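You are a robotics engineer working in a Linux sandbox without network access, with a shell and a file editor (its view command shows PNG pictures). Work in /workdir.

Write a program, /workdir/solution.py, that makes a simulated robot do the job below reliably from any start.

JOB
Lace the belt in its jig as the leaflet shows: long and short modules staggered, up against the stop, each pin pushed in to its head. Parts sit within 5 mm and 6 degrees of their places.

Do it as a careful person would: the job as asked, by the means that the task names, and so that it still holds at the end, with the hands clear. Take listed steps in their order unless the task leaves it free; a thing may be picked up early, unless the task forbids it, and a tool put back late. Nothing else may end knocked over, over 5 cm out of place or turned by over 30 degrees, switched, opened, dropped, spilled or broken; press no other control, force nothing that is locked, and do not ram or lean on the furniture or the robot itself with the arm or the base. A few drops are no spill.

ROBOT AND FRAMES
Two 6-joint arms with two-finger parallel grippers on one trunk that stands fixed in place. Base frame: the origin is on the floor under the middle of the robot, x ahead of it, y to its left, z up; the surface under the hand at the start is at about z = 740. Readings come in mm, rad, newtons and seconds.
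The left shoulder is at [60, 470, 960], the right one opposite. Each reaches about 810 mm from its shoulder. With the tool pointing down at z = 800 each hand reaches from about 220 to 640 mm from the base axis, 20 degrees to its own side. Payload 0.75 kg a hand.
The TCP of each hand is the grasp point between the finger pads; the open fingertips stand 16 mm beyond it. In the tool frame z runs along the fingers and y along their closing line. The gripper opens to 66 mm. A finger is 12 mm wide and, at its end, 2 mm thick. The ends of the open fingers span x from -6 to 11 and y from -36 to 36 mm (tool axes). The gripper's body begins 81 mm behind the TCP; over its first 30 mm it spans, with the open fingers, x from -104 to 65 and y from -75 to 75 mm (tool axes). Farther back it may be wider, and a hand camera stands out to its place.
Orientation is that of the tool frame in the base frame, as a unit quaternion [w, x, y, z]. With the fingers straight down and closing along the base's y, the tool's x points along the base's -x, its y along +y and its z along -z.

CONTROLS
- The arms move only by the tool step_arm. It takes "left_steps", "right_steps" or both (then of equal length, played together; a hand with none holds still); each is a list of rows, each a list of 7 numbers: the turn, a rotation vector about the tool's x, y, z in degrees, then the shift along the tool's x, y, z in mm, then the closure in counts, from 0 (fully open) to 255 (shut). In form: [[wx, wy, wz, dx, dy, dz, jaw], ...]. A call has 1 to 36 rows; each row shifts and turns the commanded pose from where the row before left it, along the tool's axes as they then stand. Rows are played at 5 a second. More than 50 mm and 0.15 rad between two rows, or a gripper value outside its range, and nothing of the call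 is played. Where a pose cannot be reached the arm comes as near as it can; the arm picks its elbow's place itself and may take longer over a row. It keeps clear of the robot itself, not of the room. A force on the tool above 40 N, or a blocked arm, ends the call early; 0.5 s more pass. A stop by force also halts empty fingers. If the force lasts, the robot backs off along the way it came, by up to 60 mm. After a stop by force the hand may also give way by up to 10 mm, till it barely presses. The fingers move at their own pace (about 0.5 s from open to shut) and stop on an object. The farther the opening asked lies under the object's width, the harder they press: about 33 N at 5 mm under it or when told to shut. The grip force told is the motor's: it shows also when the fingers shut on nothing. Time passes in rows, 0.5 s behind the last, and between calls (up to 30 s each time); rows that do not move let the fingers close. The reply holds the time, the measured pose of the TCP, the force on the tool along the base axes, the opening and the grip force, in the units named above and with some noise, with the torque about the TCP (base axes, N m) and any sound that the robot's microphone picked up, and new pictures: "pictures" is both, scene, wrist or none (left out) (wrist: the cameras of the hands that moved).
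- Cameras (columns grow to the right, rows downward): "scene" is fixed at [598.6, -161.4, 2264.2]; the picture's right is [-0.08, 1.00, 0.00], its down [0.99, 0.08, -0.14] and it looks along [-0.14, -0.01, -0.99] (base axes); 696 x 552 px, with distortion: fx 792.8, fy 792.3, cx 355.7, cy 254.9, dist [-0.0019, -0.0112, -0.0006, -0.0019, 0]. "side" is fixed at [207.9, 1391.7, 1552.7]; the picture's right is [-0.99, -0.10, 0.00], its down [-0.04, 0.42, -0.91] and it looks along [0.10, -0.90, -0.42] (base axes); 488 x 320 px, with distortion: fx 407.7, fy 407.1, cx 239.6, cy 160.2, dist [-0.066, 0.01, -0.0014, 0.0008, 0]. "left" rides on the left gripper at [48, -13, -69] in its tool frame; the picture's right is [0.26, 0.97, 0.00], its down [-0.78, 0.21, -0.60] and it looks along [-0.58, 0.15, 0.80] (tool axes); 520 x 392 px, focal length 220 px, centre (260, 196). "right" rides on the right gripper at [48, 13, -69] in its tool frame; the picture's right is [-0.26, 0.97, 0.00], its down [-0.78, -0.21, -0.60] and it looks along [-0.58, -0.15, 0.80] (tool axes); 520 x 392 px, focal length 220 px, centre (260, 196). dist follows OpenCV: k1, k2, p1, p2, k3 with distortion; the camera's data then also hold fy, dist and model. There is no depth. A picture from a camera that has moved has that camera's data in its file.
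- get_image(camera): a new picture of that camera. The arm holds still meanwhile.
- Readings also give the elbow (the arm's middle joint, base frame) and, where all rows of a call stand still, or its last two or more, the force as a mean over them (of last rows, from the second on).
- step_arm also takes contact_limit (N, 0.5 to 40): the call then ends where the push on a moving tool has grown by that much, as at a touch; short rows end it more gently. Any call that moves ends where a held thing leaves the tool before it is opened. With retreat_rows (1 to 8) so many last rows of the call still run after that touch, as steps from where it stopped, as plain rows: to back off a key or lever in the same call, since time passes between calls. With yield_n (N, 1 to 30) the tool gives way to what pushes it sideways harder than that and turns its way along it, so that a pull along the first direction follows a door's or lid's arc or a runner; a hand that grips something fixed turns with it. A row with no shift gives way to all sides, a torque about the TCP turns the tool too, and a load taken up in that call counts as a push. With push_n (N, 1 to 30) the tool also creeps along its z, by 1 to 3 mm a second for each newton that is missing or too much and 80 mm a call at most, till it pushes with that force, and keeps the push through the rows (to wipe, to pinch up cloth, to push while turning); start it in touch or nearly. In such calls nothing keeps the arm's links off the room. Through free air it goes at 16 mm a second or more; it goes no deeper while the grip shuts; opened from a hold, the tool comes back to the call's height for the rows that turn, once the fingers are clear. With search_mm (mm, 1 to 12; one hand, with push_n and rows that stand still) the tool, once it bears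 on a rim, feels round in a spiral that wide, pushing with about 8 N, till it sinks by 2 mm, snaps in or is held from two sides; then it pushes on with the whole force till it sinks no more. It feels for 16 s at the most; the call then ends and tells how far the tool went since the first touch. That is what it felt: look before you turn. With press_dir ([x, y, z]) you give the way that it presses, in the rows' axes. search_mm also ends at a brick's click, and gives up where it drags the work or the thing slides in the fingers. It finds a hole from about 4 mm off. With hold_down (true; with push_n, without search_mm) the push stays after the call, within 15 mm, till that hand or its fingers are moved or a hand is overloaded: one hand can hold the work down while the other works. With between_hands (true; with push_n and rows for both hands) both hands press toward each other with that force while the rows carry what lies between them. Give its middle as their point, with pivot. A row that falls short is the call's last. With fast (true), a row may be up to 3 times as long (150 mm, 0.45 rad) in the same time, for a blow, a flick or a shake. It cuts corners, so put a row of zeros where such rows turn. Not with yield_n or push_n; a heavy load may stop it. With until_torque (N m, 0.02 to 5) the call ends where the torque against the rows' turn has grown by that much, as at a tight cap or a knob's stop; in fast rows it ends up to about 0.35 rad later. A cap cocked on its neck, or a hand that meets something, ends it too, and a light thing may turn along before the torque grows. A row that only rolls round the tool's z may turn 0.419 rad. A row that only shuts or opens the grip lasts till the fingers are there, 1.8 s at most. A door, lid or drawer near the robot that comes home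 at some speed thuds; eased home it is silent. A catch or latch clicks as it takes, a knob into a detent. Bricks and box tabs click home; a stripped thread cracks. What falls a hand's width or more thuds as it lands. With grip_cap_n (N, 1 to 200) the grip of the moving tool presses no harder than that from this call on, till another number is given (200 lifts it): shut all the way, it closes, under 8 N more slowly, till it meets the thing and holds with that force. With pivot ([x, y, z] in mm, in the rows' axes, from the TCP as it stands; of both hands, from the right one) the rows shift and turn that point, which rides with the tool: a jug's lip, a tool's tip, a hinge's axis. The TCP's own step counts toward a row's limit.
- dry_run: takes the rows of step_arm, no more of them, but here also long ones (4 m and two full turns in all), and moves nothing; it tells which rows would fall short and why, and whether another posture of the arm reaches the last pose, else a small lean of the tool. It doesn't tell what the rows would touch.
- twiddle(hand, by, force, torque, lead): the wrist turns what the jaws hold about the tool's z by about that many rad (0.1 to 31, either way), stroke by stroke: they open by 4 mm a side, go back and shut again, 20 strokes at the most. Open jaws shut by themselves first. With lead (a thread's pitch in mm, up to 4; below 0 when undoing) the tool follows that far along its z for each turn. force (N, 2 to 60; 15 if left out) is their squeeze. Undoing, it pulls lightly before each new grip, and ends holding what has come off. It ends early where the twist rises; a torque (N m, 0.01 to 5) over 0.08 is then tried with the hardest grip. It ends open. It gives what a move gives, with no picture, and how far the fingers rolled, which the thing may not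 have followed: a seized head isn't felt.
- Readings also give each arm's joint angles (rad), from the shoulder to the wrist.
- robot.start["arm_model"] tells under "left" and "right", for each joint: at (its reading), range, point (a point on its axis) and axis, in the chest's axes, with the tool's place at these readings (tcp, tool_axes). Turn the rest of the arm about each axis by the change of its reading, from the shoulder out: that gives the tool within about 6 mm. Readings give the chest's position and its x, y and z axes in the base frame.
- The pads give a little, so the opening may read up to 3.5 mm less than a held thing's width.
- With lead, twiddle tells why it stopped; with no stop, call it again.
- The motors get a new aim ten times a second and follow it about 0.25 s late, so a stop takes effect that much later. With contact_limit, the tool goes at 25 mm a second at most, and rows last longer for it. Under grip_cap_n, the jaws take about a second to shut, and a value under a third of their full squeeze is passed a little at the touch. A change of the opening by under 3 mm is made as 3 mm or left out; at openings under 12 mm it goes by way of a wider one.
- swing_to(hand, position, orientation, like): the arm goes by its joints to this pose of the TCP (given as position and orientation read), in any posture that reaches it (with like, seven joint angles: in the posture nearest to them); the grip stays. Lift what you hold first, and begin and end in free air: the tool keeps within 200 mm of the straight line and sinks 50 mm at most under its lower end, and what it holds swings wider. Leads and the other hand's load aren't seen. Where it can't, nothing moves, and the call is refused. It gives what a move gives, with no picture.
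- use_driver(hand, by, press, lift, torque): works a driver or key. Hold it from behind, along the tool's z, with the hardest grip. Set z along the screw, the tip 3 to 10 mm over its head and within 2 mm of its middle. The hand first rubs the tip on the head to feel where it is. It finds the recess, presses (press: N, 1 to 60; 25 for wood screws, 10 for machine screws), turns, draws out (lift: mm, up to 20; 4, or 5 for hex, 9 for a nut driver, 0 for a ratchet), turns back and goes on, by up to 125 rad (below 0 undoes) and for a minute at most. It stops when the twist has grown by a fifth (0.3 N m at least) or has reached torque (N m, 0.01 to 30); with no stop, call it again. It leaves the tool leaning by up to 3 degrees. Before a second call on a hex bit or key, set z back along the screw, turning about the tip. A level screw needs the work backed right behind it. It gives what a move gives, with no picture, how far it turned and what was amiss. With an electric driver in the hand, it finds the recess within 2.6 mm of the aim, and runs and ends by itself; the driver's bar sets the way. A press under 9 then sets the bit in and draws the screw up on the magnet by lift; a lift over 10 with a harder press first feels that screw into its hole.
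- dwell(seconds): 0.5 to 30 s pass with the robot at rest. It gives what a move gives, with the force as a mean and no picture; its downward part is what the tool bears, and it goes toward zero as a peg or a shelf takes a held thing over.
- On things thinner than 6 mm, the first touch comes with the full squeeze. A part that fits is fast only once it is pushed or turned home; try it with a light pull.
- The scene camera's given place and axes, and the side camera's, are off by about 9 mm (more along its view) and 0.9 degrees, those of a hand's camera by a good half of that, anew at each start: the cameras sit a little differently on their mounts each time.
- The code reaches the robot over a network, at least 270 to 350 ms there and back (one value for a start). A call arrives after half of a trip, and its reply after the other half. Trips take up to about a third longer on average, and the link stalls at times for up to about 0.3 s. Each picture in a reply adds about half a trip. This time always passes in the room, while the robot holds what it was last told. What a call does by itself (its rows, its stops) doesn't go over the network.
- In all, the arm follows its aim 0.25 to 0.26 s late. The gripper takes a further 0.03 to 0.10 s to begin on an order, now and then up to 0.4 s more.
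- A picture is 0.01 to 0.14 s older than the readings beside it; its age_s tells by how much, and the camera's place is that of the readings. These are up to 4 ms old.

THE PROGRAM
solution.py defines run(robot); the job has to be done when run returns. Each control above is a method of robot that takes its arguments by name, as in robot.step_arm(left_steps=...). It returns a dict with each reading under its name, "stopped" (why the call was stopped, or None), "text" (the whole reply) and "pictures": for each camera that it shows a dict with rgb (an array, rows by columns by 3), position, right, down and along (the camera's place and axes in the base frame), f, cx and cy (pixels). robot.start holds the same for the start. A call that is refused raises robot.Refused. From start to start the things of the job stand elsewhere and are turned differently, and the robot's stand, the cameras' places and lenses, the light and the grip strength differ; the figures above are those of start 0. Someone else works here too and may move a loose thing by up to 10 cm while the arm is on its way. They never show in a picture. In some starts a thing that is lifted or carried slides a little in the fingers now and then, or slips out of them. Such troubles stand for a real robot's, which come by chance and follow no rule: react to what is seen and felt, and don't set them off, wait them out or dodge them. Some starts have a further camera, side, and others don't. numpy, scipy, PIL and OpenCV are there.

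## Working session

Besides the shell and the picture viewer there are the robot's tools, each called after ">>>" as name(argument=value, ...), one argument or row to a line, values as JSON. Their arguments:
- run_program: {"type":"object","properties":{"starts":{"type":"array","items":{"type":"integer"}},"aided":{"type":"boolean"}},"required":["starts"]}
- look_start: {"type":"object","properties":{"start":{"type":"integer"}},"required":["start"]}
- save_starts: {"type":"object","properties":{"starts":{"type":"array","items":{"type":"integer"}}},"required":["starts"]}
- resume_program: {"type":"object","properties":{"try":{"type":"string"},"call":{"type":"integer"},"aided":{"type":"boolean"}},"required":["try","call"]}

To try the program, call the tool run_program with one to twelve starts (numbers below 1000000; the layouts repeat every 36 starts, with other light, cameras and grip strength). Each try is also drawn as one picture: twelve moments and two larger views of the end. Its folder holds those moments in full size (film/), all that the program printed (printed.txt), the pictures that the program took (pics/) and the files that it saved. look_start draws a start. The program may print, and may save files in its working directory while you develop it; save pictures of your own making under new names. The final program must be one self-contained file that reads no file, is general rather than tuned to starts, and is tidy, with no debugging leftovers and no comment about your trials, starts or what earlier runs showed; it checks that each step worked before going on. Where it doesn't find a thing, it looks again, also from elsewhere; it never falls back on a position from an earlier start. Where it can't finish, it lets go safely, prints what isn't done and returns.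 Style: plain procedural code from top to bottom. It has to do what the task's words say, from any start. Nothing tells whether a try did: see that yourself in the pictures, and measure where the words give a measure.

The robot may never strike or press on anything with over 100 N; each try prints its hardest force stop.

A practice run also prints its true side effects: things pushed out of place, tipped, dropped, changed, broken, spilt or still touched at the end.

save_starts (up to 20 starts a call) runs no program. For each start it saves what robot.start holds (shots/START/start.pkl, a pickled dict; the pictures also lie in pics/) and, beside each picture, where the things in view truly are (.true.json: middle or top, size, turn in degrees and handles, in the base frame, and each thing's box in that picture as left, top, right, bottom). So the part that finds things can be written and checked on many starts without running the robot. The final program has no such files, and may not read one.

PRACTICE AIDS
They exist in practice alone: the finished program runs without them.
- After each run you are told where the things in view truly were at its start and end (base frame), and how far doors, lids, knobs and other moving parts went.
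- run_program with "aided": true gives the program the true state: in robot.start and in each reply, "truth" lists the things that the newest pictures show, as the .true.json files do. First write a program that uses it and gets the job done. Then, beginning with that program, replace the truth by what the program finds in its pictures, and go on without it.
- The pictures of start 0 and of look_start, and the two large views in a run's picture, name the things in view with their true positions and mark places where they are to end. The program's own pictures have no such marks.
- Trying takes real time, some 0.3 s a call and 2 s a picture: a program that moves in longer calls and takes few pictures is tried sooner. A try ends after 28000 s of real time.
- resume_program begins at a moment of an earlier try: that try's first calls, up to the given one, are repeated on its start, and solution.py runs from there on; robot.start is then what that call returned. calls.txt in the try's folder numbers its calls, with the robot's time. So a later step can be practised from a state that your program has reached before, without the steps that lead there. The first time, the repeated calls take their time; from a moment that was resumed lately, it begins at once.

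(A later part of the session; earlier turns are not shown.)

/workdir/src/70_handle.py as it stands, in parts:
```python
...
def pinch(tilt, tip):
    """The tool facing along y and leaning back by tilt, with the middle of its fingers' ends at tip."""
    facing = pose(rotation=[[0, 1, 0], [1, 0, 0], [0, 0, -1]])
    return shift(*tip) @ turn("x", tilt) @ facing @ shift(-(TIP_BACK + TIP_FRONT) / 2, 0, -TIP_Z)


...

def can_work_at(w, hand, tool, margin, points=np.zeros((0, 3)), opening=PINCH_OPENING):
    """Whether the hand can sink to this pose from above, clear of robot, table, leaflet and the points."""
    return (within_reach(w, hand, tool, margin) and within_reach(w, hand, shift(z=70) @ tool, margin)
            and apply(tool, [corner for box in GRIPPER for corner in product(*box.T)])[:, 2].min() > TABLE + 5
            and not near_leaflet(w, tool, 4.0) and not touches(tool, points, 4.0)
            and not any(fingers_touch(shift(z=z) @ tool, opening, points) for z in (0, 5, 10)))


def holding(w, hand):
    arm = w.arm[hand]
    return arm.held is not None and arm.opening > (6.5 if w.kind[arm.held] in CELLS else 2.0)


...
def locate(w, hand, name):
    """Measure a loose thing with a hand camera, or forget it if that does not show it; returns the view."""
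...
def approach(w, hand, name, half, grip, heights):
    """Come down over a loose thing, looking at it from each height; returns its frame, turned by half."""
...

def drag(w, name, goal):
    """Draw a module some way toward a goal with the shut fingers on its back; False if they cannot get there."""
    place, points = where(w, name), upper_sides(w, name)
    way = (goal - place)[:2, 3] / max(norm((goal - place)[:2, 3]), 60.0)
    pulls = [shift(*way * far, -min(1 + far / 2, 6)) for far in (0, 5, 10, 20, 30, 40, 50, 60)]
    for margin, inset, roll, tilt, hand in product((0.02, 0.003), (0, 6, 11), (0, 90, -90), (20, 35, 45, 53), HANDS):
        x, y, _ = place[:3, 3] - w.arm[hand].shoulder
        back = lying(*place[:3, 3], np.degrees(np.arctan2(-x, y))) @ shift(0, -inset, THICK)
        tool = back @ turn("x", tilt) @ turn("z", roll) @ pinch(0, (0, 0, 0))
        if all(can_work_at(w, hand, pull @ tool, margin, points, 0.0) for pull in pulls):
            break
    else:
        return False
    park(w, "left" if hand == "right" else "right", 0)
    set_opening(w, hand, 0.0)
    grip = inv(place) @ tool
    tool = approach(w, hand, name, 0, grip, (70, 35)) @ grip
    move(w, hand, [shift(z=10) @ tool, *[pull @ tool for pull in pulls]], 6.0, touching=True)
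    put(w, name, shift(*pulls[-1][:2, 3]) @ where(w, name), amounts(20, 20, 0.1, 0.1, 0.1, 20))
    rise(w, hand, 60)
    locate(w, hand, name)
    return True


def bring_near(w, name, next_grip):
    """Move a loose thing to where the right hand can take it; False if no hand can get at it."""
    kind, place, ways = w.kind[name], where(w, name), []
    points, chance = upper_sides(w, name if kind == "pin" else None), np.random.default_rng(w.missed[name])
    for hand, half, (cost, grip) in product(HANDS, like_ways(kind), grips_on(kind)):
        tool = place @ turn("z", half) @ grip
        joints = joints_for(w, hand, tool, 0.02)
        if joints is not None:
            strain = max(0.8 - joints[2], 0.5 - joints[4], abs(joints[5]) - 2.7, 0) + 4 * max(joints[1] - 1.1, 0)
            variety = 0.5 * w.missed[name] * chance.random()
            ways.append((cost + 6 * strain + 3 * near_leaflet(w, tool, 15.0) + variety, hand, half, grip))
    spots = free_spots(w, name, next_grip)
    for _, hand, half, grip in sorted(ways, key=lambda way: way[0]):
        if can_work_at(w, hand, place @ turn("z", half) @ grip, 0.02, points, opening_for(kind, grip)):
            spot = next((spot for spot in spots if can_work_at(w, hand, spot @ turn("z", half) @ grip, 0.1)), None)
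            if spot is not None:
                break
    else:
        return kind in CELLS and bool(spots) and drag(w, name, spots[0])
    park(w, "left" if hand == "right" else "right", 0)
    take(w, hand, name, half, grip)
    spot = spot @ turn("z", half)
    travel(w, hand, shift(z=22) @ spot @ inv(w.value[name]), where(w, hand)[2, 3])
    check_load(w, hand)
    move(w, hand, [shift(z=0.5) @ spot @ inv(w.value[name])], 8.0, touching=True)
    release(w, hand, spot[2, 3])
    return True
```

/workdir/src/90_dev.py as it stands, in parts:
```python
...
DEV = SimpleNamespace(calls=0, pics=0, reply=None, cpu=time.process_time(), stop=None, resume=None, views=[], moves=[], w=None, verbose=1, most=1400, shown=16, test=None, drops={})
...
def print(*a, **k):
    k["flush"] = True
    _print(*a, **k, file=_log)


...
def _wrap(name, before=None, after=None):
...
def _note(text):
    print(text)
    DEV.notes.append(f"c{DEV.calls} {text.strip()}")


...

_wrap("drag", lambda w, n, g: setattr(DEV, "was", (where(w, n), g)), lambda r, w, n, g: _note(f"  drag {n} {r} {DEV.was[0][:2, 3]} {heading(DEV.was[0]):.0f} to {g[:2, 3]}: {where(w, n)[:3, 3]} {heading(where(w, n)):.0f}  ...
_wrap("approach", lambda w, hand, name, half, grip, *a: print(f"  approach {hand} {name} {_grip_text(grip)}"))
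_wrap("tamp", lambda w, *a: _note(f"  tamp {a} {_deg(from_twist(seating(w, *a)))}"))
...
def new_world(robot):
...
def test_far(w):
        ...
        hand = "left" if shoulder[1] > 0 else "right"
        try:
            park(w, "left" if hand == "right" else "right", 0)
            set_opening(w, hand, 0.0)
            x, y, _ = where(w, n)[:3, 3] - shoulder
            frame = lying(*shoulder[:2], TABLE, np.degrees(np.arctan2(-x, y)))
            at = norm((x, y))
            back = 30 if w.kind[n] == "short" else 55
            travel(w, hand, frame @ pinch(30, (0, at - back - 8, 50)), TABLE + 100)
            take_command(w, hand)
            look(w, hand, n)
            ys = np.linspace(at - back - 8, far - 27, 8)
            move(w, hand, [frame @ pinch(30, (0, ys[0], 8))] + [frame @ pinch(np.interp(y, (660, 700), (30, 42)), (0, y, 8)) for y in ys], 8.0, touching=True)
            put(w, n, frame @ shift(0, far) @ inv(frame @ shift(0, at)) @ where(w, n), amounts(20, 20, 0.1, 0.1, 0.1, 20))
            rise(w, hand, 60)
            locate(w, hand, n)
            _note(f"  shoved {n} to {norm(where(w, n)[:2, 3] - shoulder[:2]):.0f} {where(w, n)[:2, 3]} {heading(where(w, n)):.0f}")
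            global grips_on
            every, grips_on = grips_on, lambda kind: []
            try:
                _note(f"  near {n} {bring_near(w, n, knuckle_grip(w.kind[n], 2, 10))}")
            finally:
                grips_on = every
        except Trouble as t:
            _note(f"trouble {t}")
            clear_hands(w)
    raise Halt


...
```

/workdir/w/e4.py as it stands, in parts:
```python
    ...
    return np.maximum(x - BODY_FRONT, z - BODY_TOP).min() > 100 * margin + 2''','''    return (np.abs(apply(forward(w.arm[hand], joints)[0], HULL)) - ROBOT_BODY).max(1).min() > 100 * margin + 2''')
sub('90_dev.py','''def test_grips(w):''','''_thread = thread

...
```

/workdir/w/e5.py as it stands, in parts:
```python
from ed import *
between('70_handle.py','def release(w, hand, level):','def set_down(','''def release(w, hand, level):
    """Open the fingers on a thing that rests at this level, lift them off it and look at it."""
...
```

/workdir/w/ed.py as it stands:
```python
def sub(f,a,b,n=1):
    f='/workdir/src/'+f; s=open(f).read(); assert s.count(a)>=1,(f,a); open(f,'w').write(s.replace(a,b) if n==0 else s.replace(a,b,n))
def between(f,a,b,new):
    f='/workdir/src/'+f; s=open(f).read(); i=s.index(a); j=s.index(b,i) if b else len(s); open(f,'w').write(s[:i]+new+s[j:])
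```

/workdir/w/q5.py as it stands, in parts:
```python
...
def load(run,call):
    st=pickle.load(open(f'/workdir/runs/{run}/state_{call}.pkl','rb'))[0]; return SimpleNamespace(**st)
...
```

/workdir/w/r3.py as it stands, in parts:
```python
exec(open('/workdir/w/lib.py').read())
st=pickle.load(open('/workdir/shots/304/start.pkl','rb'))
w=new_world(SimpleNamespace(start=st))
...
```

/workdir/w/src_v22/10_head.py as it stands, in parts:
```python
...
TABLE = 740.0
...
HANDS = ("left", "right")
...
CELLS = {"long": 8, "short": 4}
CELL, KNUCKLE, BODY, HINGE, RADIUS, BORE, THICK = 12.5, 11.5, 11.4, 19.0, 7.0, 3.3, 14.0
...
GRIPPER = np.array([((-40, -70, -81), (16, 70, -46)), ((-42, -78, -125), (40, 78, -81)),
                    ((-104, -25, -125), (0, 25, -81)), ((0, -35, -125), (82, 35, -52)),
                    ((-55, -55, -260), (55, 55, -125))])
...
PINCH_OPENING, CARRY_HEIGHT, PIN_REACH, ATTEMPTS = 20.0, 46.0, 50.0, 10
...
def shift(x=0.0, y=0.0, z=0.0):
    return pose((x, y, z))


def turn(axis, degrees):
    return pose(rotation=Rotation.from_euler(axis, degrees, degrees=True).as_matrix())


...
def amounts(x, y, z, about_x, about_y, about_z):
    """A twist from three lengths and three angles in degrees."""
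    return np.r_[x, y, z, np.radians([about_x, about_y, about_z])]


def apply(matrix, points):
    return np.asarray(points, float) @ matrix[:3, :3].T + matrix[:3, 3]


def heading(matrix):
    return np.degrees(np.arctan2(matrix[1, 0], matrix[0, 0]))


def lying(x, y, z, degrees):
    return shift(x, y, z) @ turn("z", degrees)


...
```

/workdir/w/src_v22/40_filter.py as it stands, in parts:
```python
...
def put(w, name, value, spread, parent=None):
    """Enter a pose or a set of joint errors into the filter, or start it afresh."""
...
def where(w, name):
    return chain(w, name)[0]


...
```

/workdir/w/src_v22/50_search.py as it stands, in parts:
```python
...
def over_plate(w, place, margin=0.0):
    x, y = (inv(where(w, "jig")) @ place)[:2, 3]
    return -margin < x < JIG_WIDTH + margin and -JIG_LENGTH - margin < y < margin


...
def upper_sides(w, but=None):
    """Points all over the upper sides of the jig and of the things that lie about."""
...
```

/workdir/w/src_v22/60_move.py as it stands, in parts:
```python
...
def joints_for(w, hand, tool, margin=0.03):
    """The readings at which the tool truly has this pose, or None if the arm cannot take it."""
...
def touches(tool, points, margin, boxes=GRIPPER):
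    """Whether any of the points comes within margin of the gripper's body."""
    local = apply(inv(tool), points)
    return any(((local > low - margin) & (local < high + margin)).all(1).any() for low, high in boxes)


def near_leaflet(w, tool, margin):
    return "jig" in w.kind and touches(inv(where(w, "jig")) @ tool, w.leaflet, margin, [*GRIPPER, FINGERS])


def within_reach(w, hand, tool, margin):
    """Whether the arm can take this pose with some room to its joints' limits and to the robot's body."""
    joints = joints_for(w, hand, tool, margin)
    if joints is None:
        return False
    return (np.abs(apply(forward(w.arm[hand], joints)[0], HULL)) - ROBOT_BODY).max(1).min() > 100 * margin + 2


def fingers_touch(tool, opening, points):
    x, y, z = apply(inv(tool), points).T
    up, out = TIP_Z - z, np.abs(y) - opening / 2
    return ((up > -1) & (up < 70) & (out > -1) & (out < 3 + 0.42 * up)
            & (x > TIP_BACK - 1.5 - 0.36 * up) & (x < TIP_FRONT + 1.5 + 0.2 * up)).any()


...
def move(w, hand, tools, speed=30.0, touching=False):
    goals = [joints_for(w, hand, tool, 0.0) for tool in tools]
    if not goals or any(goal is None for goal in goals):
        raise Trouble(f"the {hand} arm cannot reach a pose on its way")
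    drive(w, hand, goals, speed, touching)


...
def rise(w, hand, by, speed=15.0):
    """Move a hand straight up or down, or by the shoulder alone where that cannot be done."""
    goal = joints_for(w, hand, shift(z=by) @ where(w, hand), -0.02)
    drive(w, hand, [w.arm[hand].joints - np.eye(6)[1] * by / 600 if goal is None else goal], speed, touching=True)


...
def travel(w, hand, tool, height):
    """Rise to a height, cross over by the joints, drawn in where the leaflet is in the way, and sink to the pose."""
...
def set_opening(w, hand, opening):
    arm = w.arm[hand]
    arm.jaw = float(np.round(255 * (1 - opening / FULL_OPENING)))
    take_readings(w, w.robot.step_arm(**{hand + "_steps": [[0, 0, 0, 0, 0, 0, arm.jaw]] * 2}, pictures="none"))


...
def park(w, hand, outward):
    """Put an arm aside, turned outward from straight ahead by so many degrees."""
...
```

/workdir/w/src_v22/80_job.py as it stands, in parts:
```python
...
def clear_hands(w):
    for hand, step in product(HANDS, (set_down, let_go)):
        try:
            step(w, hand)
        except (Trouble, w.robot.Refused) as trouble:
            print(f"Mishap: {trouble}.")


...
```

>>> run_program(
  starts=[0,3,14,19],
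  aided=true,
)

```text
start 0: the program ran to its end; ended at 152 s after 52 calls; force stops 0; side effects: none; picture: runs/056_start0/film.png
truly, at the start (base frame, mm): long belt module middle [292.0, 177.0, 747.0], turned -100.0 degrees; short belt module middle [278.0, 17.0, 747.0], turned -76.0 degrees; long belt module middle [254.0, -96.0, 747.0], turned 103.0 degrees; short belt module middle [416.0, 138.0, 747.0], turned -148.0 degrees; hinge pin middle [299.0, -652.0, 759.0], turned -97.0 degrees; long belt module middle [377.0, 36.0, 747.0], turned -85.0 degrees; short belt module middle [342.0, -60.0, 747.0], turned -89.0 degrees; hinge pin middle [336.0, -656.0, 759.0], turned -97.0 degrees; long belt module middle [536.0, 189.0, 747.0], turned -103.0 degrees; short belt module middle [501.0, 40.0, 747.0], turned -103.0 degrees; hinge pin middle [374.0, -660.0, 759.0], turned -97.0 degrees; long belt module middle [470.0, -79.0, 747.0], turned -170.0 degrees; short belt module middle [588.0, -22.0, 747.0], turned -98.0 degrees; hinge pin middle [412.0, -665.0, 759.0], turned -97.0 degrees
truly, at the end (base frame, mm): long belt module middle [292.0, 177.0, 747.0], turned -100.0 degrees; short belt module middle [278.0, 17.0, 747.0], turned -76.0 degrees; long belt module middle [254.0, -96.0, 747.0], turned 103.0 degrees; short belt module middle [416.0, 138.0, 747.0], turned -148.0 degrees; hinge pin middle [299.0, -652.0, 759.0], turned -97.0 degrees; long belt module middle [377.0, 36.0, 747.0], turned -85.0 degrees; short belt module middle [342.0, -60.0, 747.0], turned -89.0 degrees; hinge pin middle [336.0, -656.0, 759.0], turned -97.0 degrees; long belt module middle [536.0, 189.0, 747.0], turned -103.0 degrees; short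 belt module middle [501.0, 40.0, 747.0], turned -103.0 degrees; hinge pin middle [374.0, -660.0, 759.0], turned -97.0 degrees; long belt module middle [470.0, -79.0, 747.0], turned -170.0 degrees; short belt module middle [588.0, -22.0, 747.0], turned -98.0 degrees; hinge pin middle [412.0, -665.0, 759.0], turned -97.0 degrees; pin rest middle [355.0, -655.0, 750.0], turned -97.0 degrees; belt leaflet middle [733.0, -330.0, 873.0], turned -102.0 degrees
NOTES
  c45 trouble the right arm cannot reach a pose on its way
  c45 MISHAP the right arm cannot reach a pose on its way
  c49 trouble the left arm cannot reach a pose on its way
  c49 MISHAP the left arm cannot reach a pose on its way
  c51 trouble the right arm cannot reach a pose on its way
  c51 MISHAP the right arm cannot reach a pose on its way
  6
OUTS {}
END calls 52 pics 3 real 117s cpu 31s laid 0 laced 0 zero [-14.6  -2.6   1.5  32.9  27.9  48.9] [ 0.  0.  0.  0.  0.  0.]

start 3: the program ran to its end; ended at 150 s after 51 calls; force stops 0; side effects: none; picture: runs/056_start3/film.png
truly, at the start (base frame, mm): long belt module middle [260.0, 236.0, 747.0], turned -98.0 degrees; short belt module middle [304.0, 121.0, 747.0], turned -76.0 degrees; long belt module middle [268.0, 3.0, 747.0], turned -58.0 degrees; short belt module middle [433.0, 239.0, 747.0], turned -141.0 degrees; hinge pin middle [391.0, -514.0, 759.0], turned -101.0 degrees; long belt module middle [385.0, 113.0, 747.0], turned -86.0 degrees; short belt module middle [372.0, -16.0, 747.0], turned 89.0 degrees; hinge pin middle [428.0, -521.0, 759.0], turned -101.0 degrees; long belt module middle [613.0, 217.0, 747.0], turned 9.0 degrees; short belt module middle [468.0, 132.0, 747.0], turned -117.0 degrees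; hinge pin middle [465.0, -528.0, 759.0], turned -101.0 degrees; long belt module middle [526.0, -12.0, 747.0], turned -3.0 degrees; short belt module middle [621.0, 63.0, 747.0], turned 3.0 degrees; hinge pin middle [503.0, -536.0, 759.0], turned -101.0 degrees
truly, at the end (base frame, mm): long belt module middle [260.0, 236.0, 747.0], turned -98.0 degrees; short belt module middle [304.0, 121.0, 747.0], turned -76.0 degrees; long belt module middle [268.0, 3.0, 747.0], turned -58.0 degrees; short belt module middle [433.0, 239.0, 747.0], turned -141.0 degrees; hinge pin middle [391.0, -514.0, 759.0], turned -101.0 degrees; long belt module middle [385.0, 113.0, 747.0], turned -86.0 degrees; short belt module middle [372.0, -16.0, 747.0], turned 89.0 degrees; hinge pin middle [428.0, -521.0, 759.0], turned -101.0 degrees; long belt module middle [613.0, 217.0, 747.0], turned 9.0 degrees; short belt module middle [468.0, 132.0, 747.0], turned -117.0 degrees; hinge pin middle [465.0, -528.0, 759.0], turned -101.0 degrees; long belt module middle [526.0, -12.0, 747.0], turned -3.0 degrees; short belt module middle [621.0, 63.0, 747.0], turned 3.0 degrees; hinge pin middle [503.0, -536.0, 759.0], turned -101.0 degrees; pin rest middle [447.0, -522.0, 750.0], turned -101.0 degrees
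NOTES
  c45 trouble the left arm cannot reach a pose on its way
  c45 MISHAP the left arm cannot reach a pose on its way
  c48 trouble the right arm cannot reach a pose on its way
  c48 MISHAP the right arm cannot reach a pose on its way
  c50 trouble the left arm cannot reach a pose on its way
  c50 MISHAP the left arm cannot reach a pose on its way
  6
OUTS {}
END calls 51 pics 3 real 114s cpu 31s laid 0 laced 0 zero [  7.   -0.5   0.4  43.6   0.8 -30.3] [ 0.  0.  0.  0.  0.  0.]

start 14: the program ran to its end; ended at 142 s after 51 calls; force stops 0; side effects: none; picture: runs/056_start14/film.png
truly, at the start (base frame, mm): long belt module middle [347.0, 152.0, 747.0], turned -80.0 degrees; short belt module middle [327.0, 24.0, 747.0], turned 158.0 degrees; long belt module middle [322.0, -134.0, 747.0], turned -102.0 degrees; short belt module middle [511.0, 136.0, 747.0], turned -102.0 degrees; hinge pin middle [343.0, -571.0, 759.0], turned -114.0 degrees; long belt module middle [431.0, 14.0, 747.0], turned -76.0 degrees; short belt module middle [436.0, -118.0, 747.0], turned 76.0 degrees; hinge pin middle [378.0, -586.0, 759.0], turned -114.0 degrees; long belt module middle [648.0, 61.0, 747.0], turned 29.0 degrees; short belt module middle [540.0, 56.0, 747.0], turned -96.0 degrees; hinge pin middle [413.0, -601.0, 759.0], turned -114.0 degrees; long belt module middle [522.0, -88.0, 747.0], turned -94.0 degrees; short belt module middle [614.0, -92.0, 747.0], turned -32.0 degrees; hinge pin middle [448.0, -617.0, 759.0], turned -114.0 degrees
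truly, at the end (base frame, mm): long belt module middle [347.0, 152.0, 747.0], turned -80.0 degrees; short belt module middle [327.0, 24.0, 747.0], turned 158.0 degrees; long belt module middle [322.0, -134.0, 747.0], turned -102.0 degrees; short belt module middle [511.0, 136.0, 747.0], turned -102.0 degrees; hinge pin middle [343.0, -571.0, 759.0], turned -114.0 degrees; long belt module middle [431.0, 14.0, 747.0], turned -76.0 degrees; short belt module middle [436.0, -118.0, 747.0], turned 76.0 degrees; hinge pin middle [378.0, -586.0, 759.0], turned -114.0 degrees; long belt module middle [648.0, 61.0, 747.0], turned 29.0 degrees; short belt module middle [540.0, 56.0, 747.0], turned -96.0 degrees; hinge pin middle [413.0, -601.0, 759.0], turned -114.0 degrees; long belt module middle [522.0, -88.0, 747.0], turned -94.0 degrees; short belt module middle [614.0, -92.0, 747.0], turned -32.0 degrees; hinge pin middle [448.0, -617.0, 759.0], turned -114.0 degrees; pin rest middle [396.0, -591.0, 750.0], turned -114.0 degrees
NOTES
  c45 trouble the left arm cannot reach a pose on its way
  c45 MISHAP the left arm cannot reach a pose on its way
  c48 trouble the right arm cannot reach a pose on its way
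  c48 MISHAP the right arm cannot reach a pose on its way
  c50 trouble the left arm cannot reach a pose on its way
  c50 MISHAP the left arm cannot reach a pose on its way
  6
OUTS {}
END calls 51 pics 3 real 113s cpu 31s laid 0 laced 0 zero [ 18.3  -4.1   6.4 -42.3  19.7  49.4] [ 0.  0.  0.  0.  0.  0.]

start 19: the program ran to its end; ended at 142 s after 50 calls; force stops 0; side effects: none; picture: runs/056_start19/film.png
truly, at the start (base frame, mm): long belt module middle [279.0, 216.0, 747.0], turned -104.0 degrees; short belt module middle [241.0, 94.0, 747.0], turned -86.0 degrees; long belt module middle [249.0, -11.0, 747.0], turned -96.0 degrees; short belt module middle [362.0, 228.0, 747.0], turned -93.0 degrees; hinge pin middle [369.0, -532.0, 759.0], turned -123.0 degrees; long belt module middle [370.0, 122.0, 747.0], turned 95.0 degrees; short belt module middle [413.0, -21.0, 747.0], turned -78.0 degrees; hinge pin middle [401.0, -552.0, 759.0], turned -123.0 degrees; long belt module middle [464.0, 194.0, 747.0], turned -116.0 degrees; short belt module middle [666.0, 129.0, 747.0], turned -59.0 degrees; hinge pin middle [433.0, -573.0, 759.0], turned -123.0 degrees; long belt module middle [512.0, 5.0, 747.0], turned -94.0 degrees; short belt module middle [605.0, 47.0, 747.0], turned 107.0 degrees; hinge pin middle [465.0, -594.0, 759.0], turned -123.0 degrees
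truly, at the end (base frame, mm): long belt module middle [279.0, 216.0, 747.0], turned -104.0 degrees; short belt module middle [241.0, 94.0, 747.0], turned -86.0 degrees; long belt module middle [249.0, -11.0, 747.0], turned -96.0 degrees; short belt module middle [362.0, 228.0, 747.0], turned -93.0 degrees; hinge pin middle [369.0, -532.0, 759.0], turned -123.0 degrees; long belt module middle [370.0, 122.0, 747.0], turned 95.0 degrees; short belt module middle [413.0, -21.0, 747.0], turned -78.0 degrees; hinge pin middle [401.0, -552.0, 759.0], turned -123.0 degrees; long belt module middle [464.0, 194.0, 747.0], turned -116.0 degrees; short belt module middle [666.0, 129.0, 747.0], turned -59.0 degrees; hinge pin middle [433.0, -573.0, 759.0], turned -123.0 degrees; long belt module middle [512.0, 5.0, 747.0], turned -94.0 degrees; short belt module middle [605.0, 47.0, 747.0], turned 107.0 degrees; hinge pin middle [465.0, -594.0, 759.0], turned -123.0 degrees; pin rest middle [418.0, -560.0, 750.0], turned -123.0 degrees; belt leaflet middle [737.0, -260.0, 873.0], turned -79.0 degrees
NOTES
  c45 trouble the left arm cannot reach a pose on its way
  c45 MISHAP the left arm cannot reach a pose on its way
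  c47 trouble the left arm cannot reach a pose on its way
  c47 MISHAP the left arm cannot reach a pose on its way
  c49 trouble the left arm cannot reach a pose on its way
  c49 MISHAP the left arm cannot reach a pose on its way
  6
OUTS {}
END calls 50 pics 3 real 116s cpu 31s laid 0 laced 0 zero [ 27.4  13.2 -17.1 -57.9  14.1 -59.7] [ 0.  0.  0.  0.  0.  0.]
```

```bash
cd /workdir/w && python - <<'E'
from ed import *
sub('70_handle.py','''    for margin, inset, roll, tilt, hand in product((0.02, 0.003), (0, 6, 11), (0, 90, -90), (20, 35, 45, 53), HANDS):''','''    for margin, inset, tilt, roll, hand in product((0.02, 0.003), (0, 6, 11), (20, 35, 45, 53), (90, -90), HANDS):''')
sub('90_dev.py','''            travel(w, hand, frame @ pinch(30, (0, at - back - 8, 50)), TABLE + 100)''','''            side = lambda tilt, tip: shift(*tip) @ turn("x", tilt) @ turn("z", 90) @ pinch(0, (0, 0, 0))
            travel(w, hand, frame @ side(30, (0, at - back - 8, 50)), TABLE + 100)''')
sub('90_dev.py','''[frame @ pinch(30, (0, ys[0], 8))] + [frame @ pinch(np.interp(y, (660, 700), (30, 42)), (0, y, 8)) for y in ys]''','''[frame @ side(30, (0, ys[0], 8))] + [frame @ side(np.interp(y, (660, 700), (30, 46)), (0, y, 8)) for y in ys]''')
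E
cd .. && ./build.sh 'DEV.shown=12; DEV.verbose=2; DEV.test=test_far; DEV.fars=(750,740,730)'
```

```text
2081 solution.py
```

>>> run_program(
  starts=[3,19],
  aided=true,
)

```text
start 3: the program ran to its end; ended at 283 s after 84 calls; force stops 0; side effects: none; picture: runs/057_start3/film.png
truly, at the start (base frame, mm): long belt module middle [260.0, 236.0, 747.0], turned -98.0 degrees; short belt module middle [304.0, 121.0, 747.0], turned -76.0 degrees; long belt module middle [268.0, 3.0, 747.0], turned -58.0 degrees; short belt module middle [433.0, 239.0, 747.0], turned -141.0 degrees; hinge pin middle [391.0, -514.0, 759.0], turned -101.0 degrees; long belt module middle [385.0, 113.0, 747.0], turned -86.0 degrees; short belt module middle [372.0, -16.0, 747.0], turned 89.0 degrees; hinge pin middle [428.0, -521.0, 759.0], turned -101.0 degrees; long belt module middle [613.0, 217.0, 747.0], turned 9.0 degrees; short belt module middle [468.0, 132.0, 747.0], turned -117.0 degrees; hinge pin middle [465.0, -528.0, 759.0], turned -101.0 degrees; long belt module middle [526.0, -12.0, 747.0], turned -3.0 degrees; short belt module middle [621.0, 63.0, 747.0], turned 3.0 degrees; hinge pin middle [503.0, -536.0, 759.0], turned -101.0 degrees
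truly, at the end (base frame, mm): long belt module middle [260.0, 236.0, 747.0], turned -98.0 degrees; short belt module middle [304.0, 121.0, 747.0], turned -76.0 degrees; long belt module middle [268.0, 3.0, 747.0], turned -58.0 degrees; short belt module middle [433.0, 239.0, 747.0], turned -141.0 degrees; hinge pin middle [391.0, -514.0, 759.0], turned -101.0 degrees; long belt module middle [385.0, 113.0, 747.0], turned -86.0 degrees; short belt module middle [372.0, -16.0, 747.0], turned 89.0 degrees; hinge pin middle [428.0, -521.0, 759.0], turned -101.0 degrees; long belt module middle [684.0, 138.0, 747.0], turned -5.0 degrees; short belt module middle [468.0, 132.0, 747.0], turned -117.0 degrees; hinge pin middle [465.0, -528.0, 759.0], turned -101.0 degrees; long belt module middle [592.0, 53.0, 747.0], turned -17.0 degrees; short belt module middle [602.0, 89.0, 747.0], turned -17.0 degrees; hinge pin middle [503.0, -536.0, 759.0], turned -101.0 degrees; pin rest middle [447.0, -522.0, 750.0], turned -101.0 degrees; belt leaflet middle [754.0, -214.0, 873.0], turned -84.0 degrees
NOTES
  c53 shoved short 5 to 661 [ 586.3   69.5] 151
  c53 near short 5 False
  c63 shoved long 4 to 749 [ 588.5   60.5] -16
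  c63 drag long 4 False [ 588.5   60.5] -16 to [ 460.    0.]: [ 588.5   60.5  746.9] -16 by 0
  c63 near long 4 False
  c74 shoved long 5 to 722 [ 713.2  163.2] 172
  c84 drag long 5 True [ 713.2  163.2] 172 to [ 460.    0.]: [ 681.4  141.6  740. ] 176 by 38
  c84 near long 5 True
  8
OUTS {}
END calls 84 pics 12 real 160s cpu 45s laid 0 laced 0 zero [ -7.6 -10.3  13.7  42.5  -3.4 -49.1] [-21.7   1.6  -4.4  27.9  31.  -51.1]

start 19: the program ran to its end; ended at 259 s after 82 calls; force stops 0; side effects: none; picture: runs/057_start19/film.png
truly, at the start (base frame, mm): long belt module middle [279.0, 216.0, 747.0], turned -104.0 degrees; short belt module middle [241.0, 94.0, 747.0], turned -86.0 degrees; long belt module middle [249.0, -11.0, 747.0], turned -96.0 degrees; short belt module middle [362.0, 228.0, 747.0], turned -93.0 degrees; hinge pin middle [369.0, -532.0, 759.0], turned -123.0 degrees; long belt module middle [370.0, 122.0, 747.0], turned 95.0 degrees; short belt module middle [413.0, -21.0, 747.0], turned -78.0 degrees; hinge pin middle [401.0, -552.0, 759.0], turned -123.0 degrees; long belt module middle [464.0, 194.0, 747.0], turned -116.0 degrees; short belt module middle [666.0, 129.0, 747.0], turned -59.0 degrees; hinge pin middle [433.0, -573.0, 759.0], turned -123.0 degrees; long belt module middle [512.0, 5.0, 747.0], turned -94.0 degrees; short belt module middle [605.0, 47.0, 747.0], turned 107.0 degrees; hinge pin middle [465.0, -594.0, 759.0], turned -123.0 degrees
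truly, at the end (base frame, mm): long belt module middle [279.0, 216.0, 747.0], turned -104.0 degrees; short belt module middle [241.0, 94.0, 747.0], turned -86.0 degrees; long belt module middle [249.0, -11.0, 747.0], turned -96.0 degrees; short belt module middle [362.0, 228.0, 747.0], turned -93.0 degrees; hinge pin middle [369.0, -532.0, 759.0], turned -123.0 degrees; long belt module middle [370.0, 122.0, 747.0], turned 95.0 degrees; short belt module middle [413.0, -21.0, 747.0], turned -78.0 degrees; hinge pin middle [401.0, -552.0, 759.0], turned -123.0 degrees; long belt module middle [464.0, 194.0, 747.0], turned -116.0 degrees; short belt module middle [707.0, 103.0, 747.0], turned -59.0 degrees; hinge pin middle [433.0, -573.0, 759.0], turned -123.0 degrees; long belt module middle [541.0, -35.0, 747.0], turned -81.0 degrees; short belt module middle [652.0, 11.0, 747.0], turned 138.0 degrees; hinge pin middle [465.0, -594.0, 759.0], turned -123.0 degrees; belt leaflet middle [737.0, -260.0, 873.0], turned -79.0 degrees
NOTES
  c53 shoved short 5 to 734 [ 700.4  112.1] -59
  c53 drag short 5 False [ 700.4  112.1] -59 to [ 320.   20.]: [ 700.4  112.1  740. ] -59 by 0
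  c53 near short 5 False
  c61 shoved short 4 to 739 [ 645.2   19.5] -42
  c61 drag short 4 False [ 645.2   19.5] -42 to [ 320.   20.]: [ 645.2   19.5  740. ] -42 by 0
  c61 near short 4 False
  c69 shoved long 5 to 724 [570.6 -42.3] -103
  c82 drag long 5 True [570.6 -42.3] -103 to [ 320.    0.]: [536.2 -29.7 740. ] -80 by 37
  c82 near long 5 True
  9
OUTS {}
END calls 82 pics 12 real 149s cpu 42s laid 0 laced 0 zero [ 35.7  16.5 -22.7 -60.1  15.1 -62.7] [  0.2   6.6  -8.5 -42.3  64.8 -13.5]
```

```bash
cd /workdir/w && python - <<'E'
from ed import *
between('70_handle.py','def drag(w, name, goal):','def bring_near','''def dragging(w, name):
    """A hand, and the poses in which its shut fingers bear on a module's back and draw it toward its shoulder."""
    place, points = where(w, name), upper_sides(w, name)
    for margin, inset, tilt, roll, hand in product((0.02, 0.003), (0, 6, 11), (30, 40, 47, 53), (90, -90), HANDS):
        x, y, _ = place[:3, 3] - w.arm[hand].shoulder
        back = lying(*place[:3, 3], np.degrees(np.arctan2(-x, y))) @ shift(0, -inset, THICK)
        tools = [back @ shift(0, -far, -min(1 + far / 2, 6)) @ turn("x", tilt - far / 4) @ turn("z", roll)
                 @ pinch(0, (0, 0, 0)) for far in (0, 5, 10, 20, 30, 40, 50, 60)]
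        if not over_plate(w, tools[-1], 30) and all(can_work_at(w, hand, tool, margin, points, 0.0) for tool in tools):
            return hand, tools
    return None, []


def drag(w, name):
    """Draw in a module that no hand can pinch where it lies; False if no fingertip gets there either."""
    place, (hand, tools) = where(w, name), dragging(w, name)
    if not tools:
        return False
    park(w, "left" if hand == "right" else "right", 0)
    set_opening(w, hand, 0.0)
    correction = shift(*(approach(w, hand, name, 0, inv(place) @ tools[0], (70, 35)) - place)[:3, 3])
    move(w, hand, [correction @ tool for tool in (shift(z=10) @ tools[0], *tools)], 6.0, touching=True)
    pulled = shift(*0.7 * (tools[-1] - tools[0])[:2, 3])
    put(w, name, pulled @ where(w, name), amounts(20, 20, 0.1, 0.1, 0.1, 20))
    rise(w, hand, 60)
    locate(w, hand, name)
    return True


''')
sub('70_handle.py','return kind in CELLS and bool(spots) and drag(w, name, spots[0])','return kind in CELLS and bool(spots) and drag(w, name)')
between('70_handle.py','def can_work_at','def holding','''def can_work_at(w, hand, tool, margin, points=np.zeros((0, 3)), opening=PINCH_OPENING):
    """Whether the hand can sink to this pose from above, clear of robot, table, leaflet and the points."""
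    boxes = GRIPPER if opening else GRIPPER[1:]
    return (within_reach(w, hand, tool, margin) and within_reach(w, hand, shift(z=70) @ tool, margin)
            and apply(tool, [corner for box in boxes for corner in product(*box.T)])[:, 2].min() > TABLE + 5
            and not near_leaflet(w, tool, 4.0) and not touches(tool, points, 4.0, boxes)
            and not any(fingers_touch(shift(z=z) @ tool, opening, points) for z in (0, 5, 10)))


''')
between('90_dev.py','_wrap("drag"','_wrap("approach"','''_wrap("drag", lambda w, n: setattr(DEV, "was", where(w, n)), lambda r, w, n: _note(f"  drag {n} {r} {DEV.was[:2, 3]} {heading(DEV.was):.0f}: {where(w, n)[:3, 3]} {heading(where(w, n)):.0f} by {norm(where(w, n)[:2, 3] - DEV.was[:2, 3]):.0f}"))
''')
between('90_dev.py','''            global grips_on
            every, grips_on''','''        except Trouble as t:''','''            drag(w, n)
''')
E
cd .. && cat > w/r4.py <<'E'
exec(open('/workdir/w/lib.py').read())
st=pickle.load(open('/workdir/shots/304/start.pkl','rb'))
w=new_world(SimpleNamespace(start=st))
put(w,'jig',lying(530,-200,758,-90),np.zeros(6)); w.kind['jig']='jig'
sh=w.arm['left'].shoulder
for d in (400,600,700,720,730,740,745,750,755,760,765,770):
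    put(w,'s',lying(sh[0],sh[1],740,-30)@lying(d,0,0,0),np.zeros(6)); w.kind['s']='short'
    t0=time.time();hand,tools=dragging(w,'s')
    print(d,hand,tools and (_:=apply(inv(where(w,'s'))@tools[0],(0,0,16)),np.degrees(np.arccos(-tools[0][2,2])),joints_for(w,hand,tools[0],0)),round(time.time()-t0,2))
E
python w/r4.py
```

```text
400 None [] 0.11
600 left (array([-0. , -1.8, 13. ]), np.float64(29.999999999999993), array([ 0.53,  0.8 ,  1.44, -0.01,  0.38, -1.56])) 0.04
700 left (array([-0. , -1.8, 13. ]), np.float64(29.999999999999993), array([ 0.53,  1.2 ,  0.62, -0.  ,  0.8 , -1.57])) 0.04
720 left (array([ 0. , -1.8, 13. ]), np.float64(39.99999999999999), array([ 0.53,  1.17,  0.75, -0.01,  0.52, -1.56])) 0.04
730 left (array([ 0. , -1.8, 13. ]), np.float64(46.99999999999999), array([ 0.53,  1.16,  0.83, -0.01,  0.32, -1.56])) 0.04
740 left (array([ 0. , -1.8, 13. ]), np.float64(52.99999999999999), array([ 0.53,  1.18,  0.86, -0.02,  0.18, -1.55])) 0.04
745 left (array([-6. , -1.8, 13. ]), np.float64(52.99999999999999), array([ 0.53,  1.18,  0.87, -0.02,  0.17, -1.55])) 0.06
750 left (array([-6. , -1.8, 13. ]), np.float64(52.99999999999999), array([ 0.53,  1.2 ,  0.82, -0.02,  0.2 , -1.55])) 0.06
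755 left (array([-11. ,  -1.8,  13. ]), np.float64(52.99999999999999), array([ 0.53,  1.2 ,  0.82, -0.02,  0.2 , -1.55])) 0.07
760 None [] 0.07
765 None [] 0.07
770 None [] 0.06
```

```bash
cd /workdir/w && python - <<'E'
from ed import *
sub('70_handle.py','product((0.02, 0.003), (0, 6, 11), (30, 40, 47, 53), (90, -90), HANDS):','product((0, 6, 11, 17), (0.02, 0.003), (30, 40, 47, 53), (90, -90), HANDS):')
sub('70_handle.py','for margin, inset, tilt, roll, hand in','for inset, margin, tilt, roll, hand in')
sub('90_dev.py','''(660, 700), (30, 46)''','''(660, 700, 730), (30, 44, 50)''')
sub('90_dev.py','''            drag(w, n)
''','''            for k in range(3):
                try:
                    drag(w, n)
                    break
                except Trouble as t:
                    clear_hands(w)
''')
E
cd .. && ./build.sh 'DEV.shown=12; DEV.verbose=2; DEV.test=test_far; DEV.fars=(763,755)'; awk 'length>120' src/[1-8]*.py
```

```text
2087 solution.py
```

>>> run_program(
  starts=[19,16,8,33],
  aided=true,
)

```text
start 19: the program ran to its end; ended at 234 s after 81 calls; force stops 0; side effects: none; picture: runs/058_start19/film.png
truly, at the start (base frame, mm): long belt module middle [279.0, 216.0, 747.0], turned -104.0 degrees; short belt module middle [241.0, 94.0, 747.0], turned -86.0 degrees; long belt module middle [249.0, -11.0, 747.0], turned -96.0 degrees; short belt module middle [362.0, 228.0, 747.0], turned -93.0 degrees; hinge pin middle [369.0, -532.0, 759.0], turned -123.0 degrees; long belt module middle [370.0, 122.0, 747.0], turned 95.0 degrees; short belt module middle [413.0, -21.0, 747.0], turned -78.0 degrees; hinge pin middle [401.0, -552.0, 759.0], turned -123.0 degrees; long belt module middle [464.0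, 194.0, 747.0], turned -116.0 degrees; short belt module middle [666.0, 129.0, 747.0], turned -59.0 degrees; hinge pin middle [433.0, -573.0, 759.0], turned -123.0 degrees; long belt module middle [512.0, 5.0, 747.0], turned -94.0 degrees; short belt module middle [605.0, 47.0, 747.0], turned 107.0 degrees; hinge pin middle [465.0, -594.0, 759.0], turned -123.0 degrees
truly, at the end (base frame, mm): long belt module middle [279.0, 216.0, 747.0], turned -104.0 degrees; short belt module middle [241.0, 94.0, 747.0], turned -86.0 degrees; long belt module middle [249.0, -11.0, 747.0], turned -96.0 degrees; short belt module middle [362.0, 228.0, 747.0], turned -93.0 degrees; hinge pin middle [369.0, -532.0, 759.0], turned -123.0 degrees; long belt module middle [370.0, 122.0, 747.0], turned 95.0 degrees; short belt module middle [413.0, -21.0, 747.0], turned -78.0 degrees; hinge pin middle [401.0, -552.0, 759.0], turned -123.0 degrees; long belt module middle [464.0, 194.0, 747.0], turned -116.0 degrees; short belt module middle [670.0, 124.0, 747.0], turned -60.0 degrees; hinge pin middle [433.0, -573.0, 759.0], turned -123.0 degrees; long belt module middle [512.0, 5.0, 747.0], turned -94.0 degrees; short belt module middle [654.0, 8.0, 747.0], turned 142.0 degrees; hinge pin middle [465.0, -594.0, 759.0], turned -123.0 degrees; pin rest middle [418.0, -560.0, 750.0], turned -123.0 degrees; belt leaflet middle [737.0, -260.0, 873.0], turned -79.0 degrees
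NOTES
  c53 shoved short 5 to 739 [ 705.5  110.9] -58
  c63 drag short 5 True [ 705.5  110.9] -58: [ 662.4  132.6  740. ] -60 by 48
  c71 shoved short 4 to 754 [ 656.7    9.2] -40
  c81 drag short 4 True [ 656.7    9.2] -40: [ 646.3   15.   740. ] -37 by 12
  4
OUTS {}
END calls 81 pics 13 real 184s cpu 43s laid 0 laced 0 zero [ 37.5   9.7 -11.4 -58.8  13.6 -60.8] [ -0.6   0.4   4.  -35.2  56.6 -24.9]

start 16: the program ran to its end; ended at 257 s after 83 calls; force stops 0; side effects: none; picture: runs/058_start16/film.png
truly, at the start (base frame, mm): long belt module middle [280.0, 147.0, 747.0], turned -92.0 degrees; short belt module middle [265.0, 30.0, 747.0], turned -81.0 degrees; long belt module middle [261.0, -78.0, 747.0], turned -87.0 degrees; short belt module middle [358.0, 140.0, 747.0], turned -100.0 degrees; hinge pin middle [412.0, -630.0, 759.0], turned -103.0 degrees; long belt module middle [371.0, 33.0, 747.0], turned -100.0 degrees; short belt module middle [373.0, -123.0, 747.0], turned 150.0 degrees; hinge pin middle [449.0, -638.0, 759.0], turned -103.0 degrees; long belt module middle [478.0, 155.0, 747.0], turned 1.0 degrees; short belt module middle [498.0, 54.0, 747.0], turned -64.0 degrees; hinge pin middle [486.0, -647.0, 759.0], turned -103.0 degrees; long belt module middle [480.0, -96.0, 747.0], turned 101.0 degrees; short belt module middle [621.0, 69.0, 747.0], turned 27.0 degrees; hinge pin middle [523.0, -656.0, 759.0], turned -103.0 degrees
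truly, at the end (base frame, mm): long belt module middle [280.0, 147.0, 747.0], turned -92.0 degrees; short belt module middle [265.0, 30.0, 747.0], turned -81.0 degrees; long belt module middle [261.0, -78.0, 747.0], turned -87.0 degrees; short belt module middle [358.0, 140.0, 747.0], turned -100.0 degrees; hinge pin middle [412.0, -630.0, 759.0], turned -103.0 degrees; long belt module middle [371.0, 33.0, 747.0], turned -100.0 degrees; short belt module middle [373.0, -123.0, 747.0], turned 150.0 degrees; hinge pin middle [449.0, -638.0, 759.0], turned -103.0 degrees; long belt module middle [478.0, 155.0, 747.0], turned 1.0 degrees; short belt module middle [623.0, -30.0, 747.0], turned -38.0 degrees; hinge pin middle [486.0, -647.0, 759.0], turned -103.0 degrees; long belt module middle [480.0, -96.0, 747.0], turned 101.0 degrees; short belt module middle [678.0, 28.0, 747.0], turned 2.0 degrees; hinge pin middle [523.0, -656.0, 759.0], turned -103.0 degrees; pin rest middle [468.0, -640.0, 750.0], turned -103.0 degrees; belt leaflet middle [662.0, -268.0, 873.0], turned -92.0 degrees
NOTES
  c54 shoved short 4 to 758 [ 678.1   31.5] -177
  c64 drag short 4 True [ 678.1   31.5] -177: [ 677.8   32.8  740. ] -177 by 1
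  c73 shoved short 5 to 751 [621.2 -28.6] -37
  c83 drag short 5 True [621.2 -28.6] -37: [621.7 -27.6 740. ] -38 by 1
  4
OUTS {}
END calls 83 pics 13 real 197s cpu 46s laid 0 laced 0 zero [ -4.3  -1.    2.3  11.1 -14.7  -3.4] [-15.9  -6.2   7.7  37.6  12.8  -6.6]

start 8: the program ran to its end; ended at 250 s after 82 calls; force stops 0; side effects: none; picture: runs/058_start8/film.png
truly, at the start (base frame, mm): long belt module middle [264.0, 39.0, 747.0], turned -95.0 degrees; short belt module middle [302.0, -80.0, 747.0], turned -113.0 degrees; long belt module middle [258.0, -207.0, 747.0], turned -88.0 degrees; short belt module middle [460.0, 53.0, 747.0], turned -123.0 degrees; hinge pin middle [251.0, -735.0, 759.0], turned -110.0 degrees; long belt module middle [400.0, -70.0, 747.0], turned -87.0 degrees; short belt module middle [330.0, -214.0, 747.0], turned -171.0 degrees; hinge pin middle [286.0, -748.0, 759.0], turned -110.0 degrees; long belt module middle [596.0, 15.0, 747.0], turned -125.0 degrees; short belt module middle [489.0, -89.0, 747.0], turned -58.0 degrees; hinge pin middle [322.0, -761.0, 759.0], turned -110.0 degrees; long belt module middle [459.0, -185.0, 747.0], turned 177.0 degrees; short belt module middle [589.0, -213.0, 747.0], turned -22.0 degrees; hinge pin middle [358.0, -774.0, 759.0], turned -110.0 degrees; belt leaflet middle [753.0, -320.0, 873.0], turned -91.0 degrees
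truly, at the end (base frame, mm): long belt module middle [264.0, 39.0, 747.0], turned -95.0 degrees; short belt module middle [302.0, -80.0, 747.0], turned -113.0 degrees; long belt module middle [258.0, -207.0, 747.0], turned -88.0 degrees; short belt module middle [460.0, 53.0, 747.0], turned -123.0 degrees; hinge pin middle [251.0, -735.0, 759.0], turned -110.0 degrees; long belt module middle [400.0, -70.0, 747.0], turned -87.0 degrees; short belt module middle [330.0, -214.0, 747.0], turned -171.0 degrees; hinge pin middle [286.0, -748.0, 759.0], turned -110.0 degrees; long belt module middle [608.0, -32.0, 747.0], turned -124.0 degrees; short belt module middle [489.0, -89.0, 747.0], turned -58.0 degrees; hinge pin middle [322.0, -761.0, 759.0], turned -110.0 degrees; long belt module middle [459.0, -185.0, 747.0], turned 177.0 degrees; short belt module middle [593.0, -166.0, 747.0], turned 89.0 degrees; hinge pin middle [358.0, -774.0, 759.0], turned -110.0 degrees; belt leaflet middle [762.0, -309.0, 873.0], turned -102.0 degrees
NOTES
  c52 shoved long 2 to 750 [632.2 -15.6] -125
  c64 drag long 2 True [632.2 -15.6] -125: [610.5 -32.3 740. ] -125 by 27
  c73 shoved short 5 to 665 [ 638.3 -142.2] -93
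  c82 drag short 5 True [ 638.3 -142.2] -93: [ 596.4 -165.8  739.9] -92 by 48
  4
OUTS {}
END calls 82 pics 13 real 187s cpu 43s laid 0 laced 0 zero [  0.5  -0.2  -1.7   8.6 -17.3  -5. ] [-8.3  0.5 -9.  25.1 -1.5  0.3]

start 33: the program ran to its end; ended at 213 s after 71 calls; force stops 0; side effects: none; picture: runs/058_start33/film.png
truly, at the start (base frame, mm): long belt module middle [300.0, 332.0, 747.0], turned 124.0 degrees; short belt module middle [347.0, 234.0, 747.0], turned 91.0 degrees; long belt module middle [255.0, 42.0, 747.0], turned -80.0 degrees; short belt module middle [437.0, 293.0, 747.0], turned 105.0 degrees; hinge pin middle [418.0, -596.0, 759.0], turned -52.0 degrees; long belt module middle [377.0, 133.0, 747.0], turned -72.0 degrees; short belt module middle [334.0, 3.0, 747.0], turned -92.0 degrees; hinge pin middle [448.0, -573.0, 759.0], turned -52.0 degrees; long belt module middle [543.0, 218.0, 747.0], turned 94.0 degrees; short belt module middle [515.0, 108.0, 747.0], turned -69.0 degrees; hinge pin middle [479.0, -550.0, 759.0], turned -52.0 degrees; long belt module middle [505.0, 16.0, 747.0], turned 173.0 degrees; short belt module middle [647.0, 89.0, 747.0], turned -57.0 degrees; hinge pin middle [509.0, -526.0, 759.0], turned -52.0 degrees; pin rest middle [461.0, -559.0, 750.0], turned -52.0 degrees; roll middle [340.0, -980.0, 750.0], turned -40.0 degrees
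truly, at the end (base frame, mm): long belt module middle [300.0, 332.0, 747.0], turned 124.0 degrees; short belt module middle [347.0, 234.0, 747.0], turned 91.0 degrees; long belt module middle [255.0, 42.0, 747.0], turned -80.0 degrees; short belt module middle [437.0, 293.0, 747.0], turned 105.0 degrees; hinge pin middle [418.0, -596.0, 759.0], turned -52.0 degrees; long belt module middle [377.0, 133.0, 747.0], turned -72.0 degrees; short belt module middle [334.0, 3.0, 747.0], turned -92.0 degrees; hinge pin middle [448.0, -573.0, 759.0], turned -52.0 degrees; long belt module middle [543.0, 218.0, 747.0], turned 94.0 degrees; short belt module middle [515.0, 108.0, 747.0], turned -69.0 degrees; hinge pin middle [479.0, -550.0, 759.0], turned -52.0 degrees; long belt module middle [549.0, -56.0, 747.0], turned 137.0 degrees; short belt module middle [696.0, 47.0, 747.0], turned -46.0 degrees; hinge pin middle [509.0, -526.0, 759.0], turned -52.0 degrees; pin rest middle [461.0, -559.0, 750.0], turned -52.0 degrees; belt leaflet middle [736.0, -209.0, 873.0], turned -97.0 degrees
NOTES
  c52 shoved short 4 to 760 [ 695.3   52.2] -46
  c52 drag short 4 False [ 695.3   52.2] -46: [ 695.3   52.2  740. ] -46 by 0
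  c61 shoved long 3 to 742 [566.3 -72.4] -43
  c71 drag long 3 True [566.3 -72.4] -43: [549.3 -52.6 740. ] -43 by 26
  4
OUTS {}
END calls 71 pics 10 real 164s cpu 41s laid 0 laced 0 zero [-30.4  -0.3  -3.9  82.4  12.4   4.8] [ -1.1  -2.9   9.8 -21.3   1.  -85.6]
```

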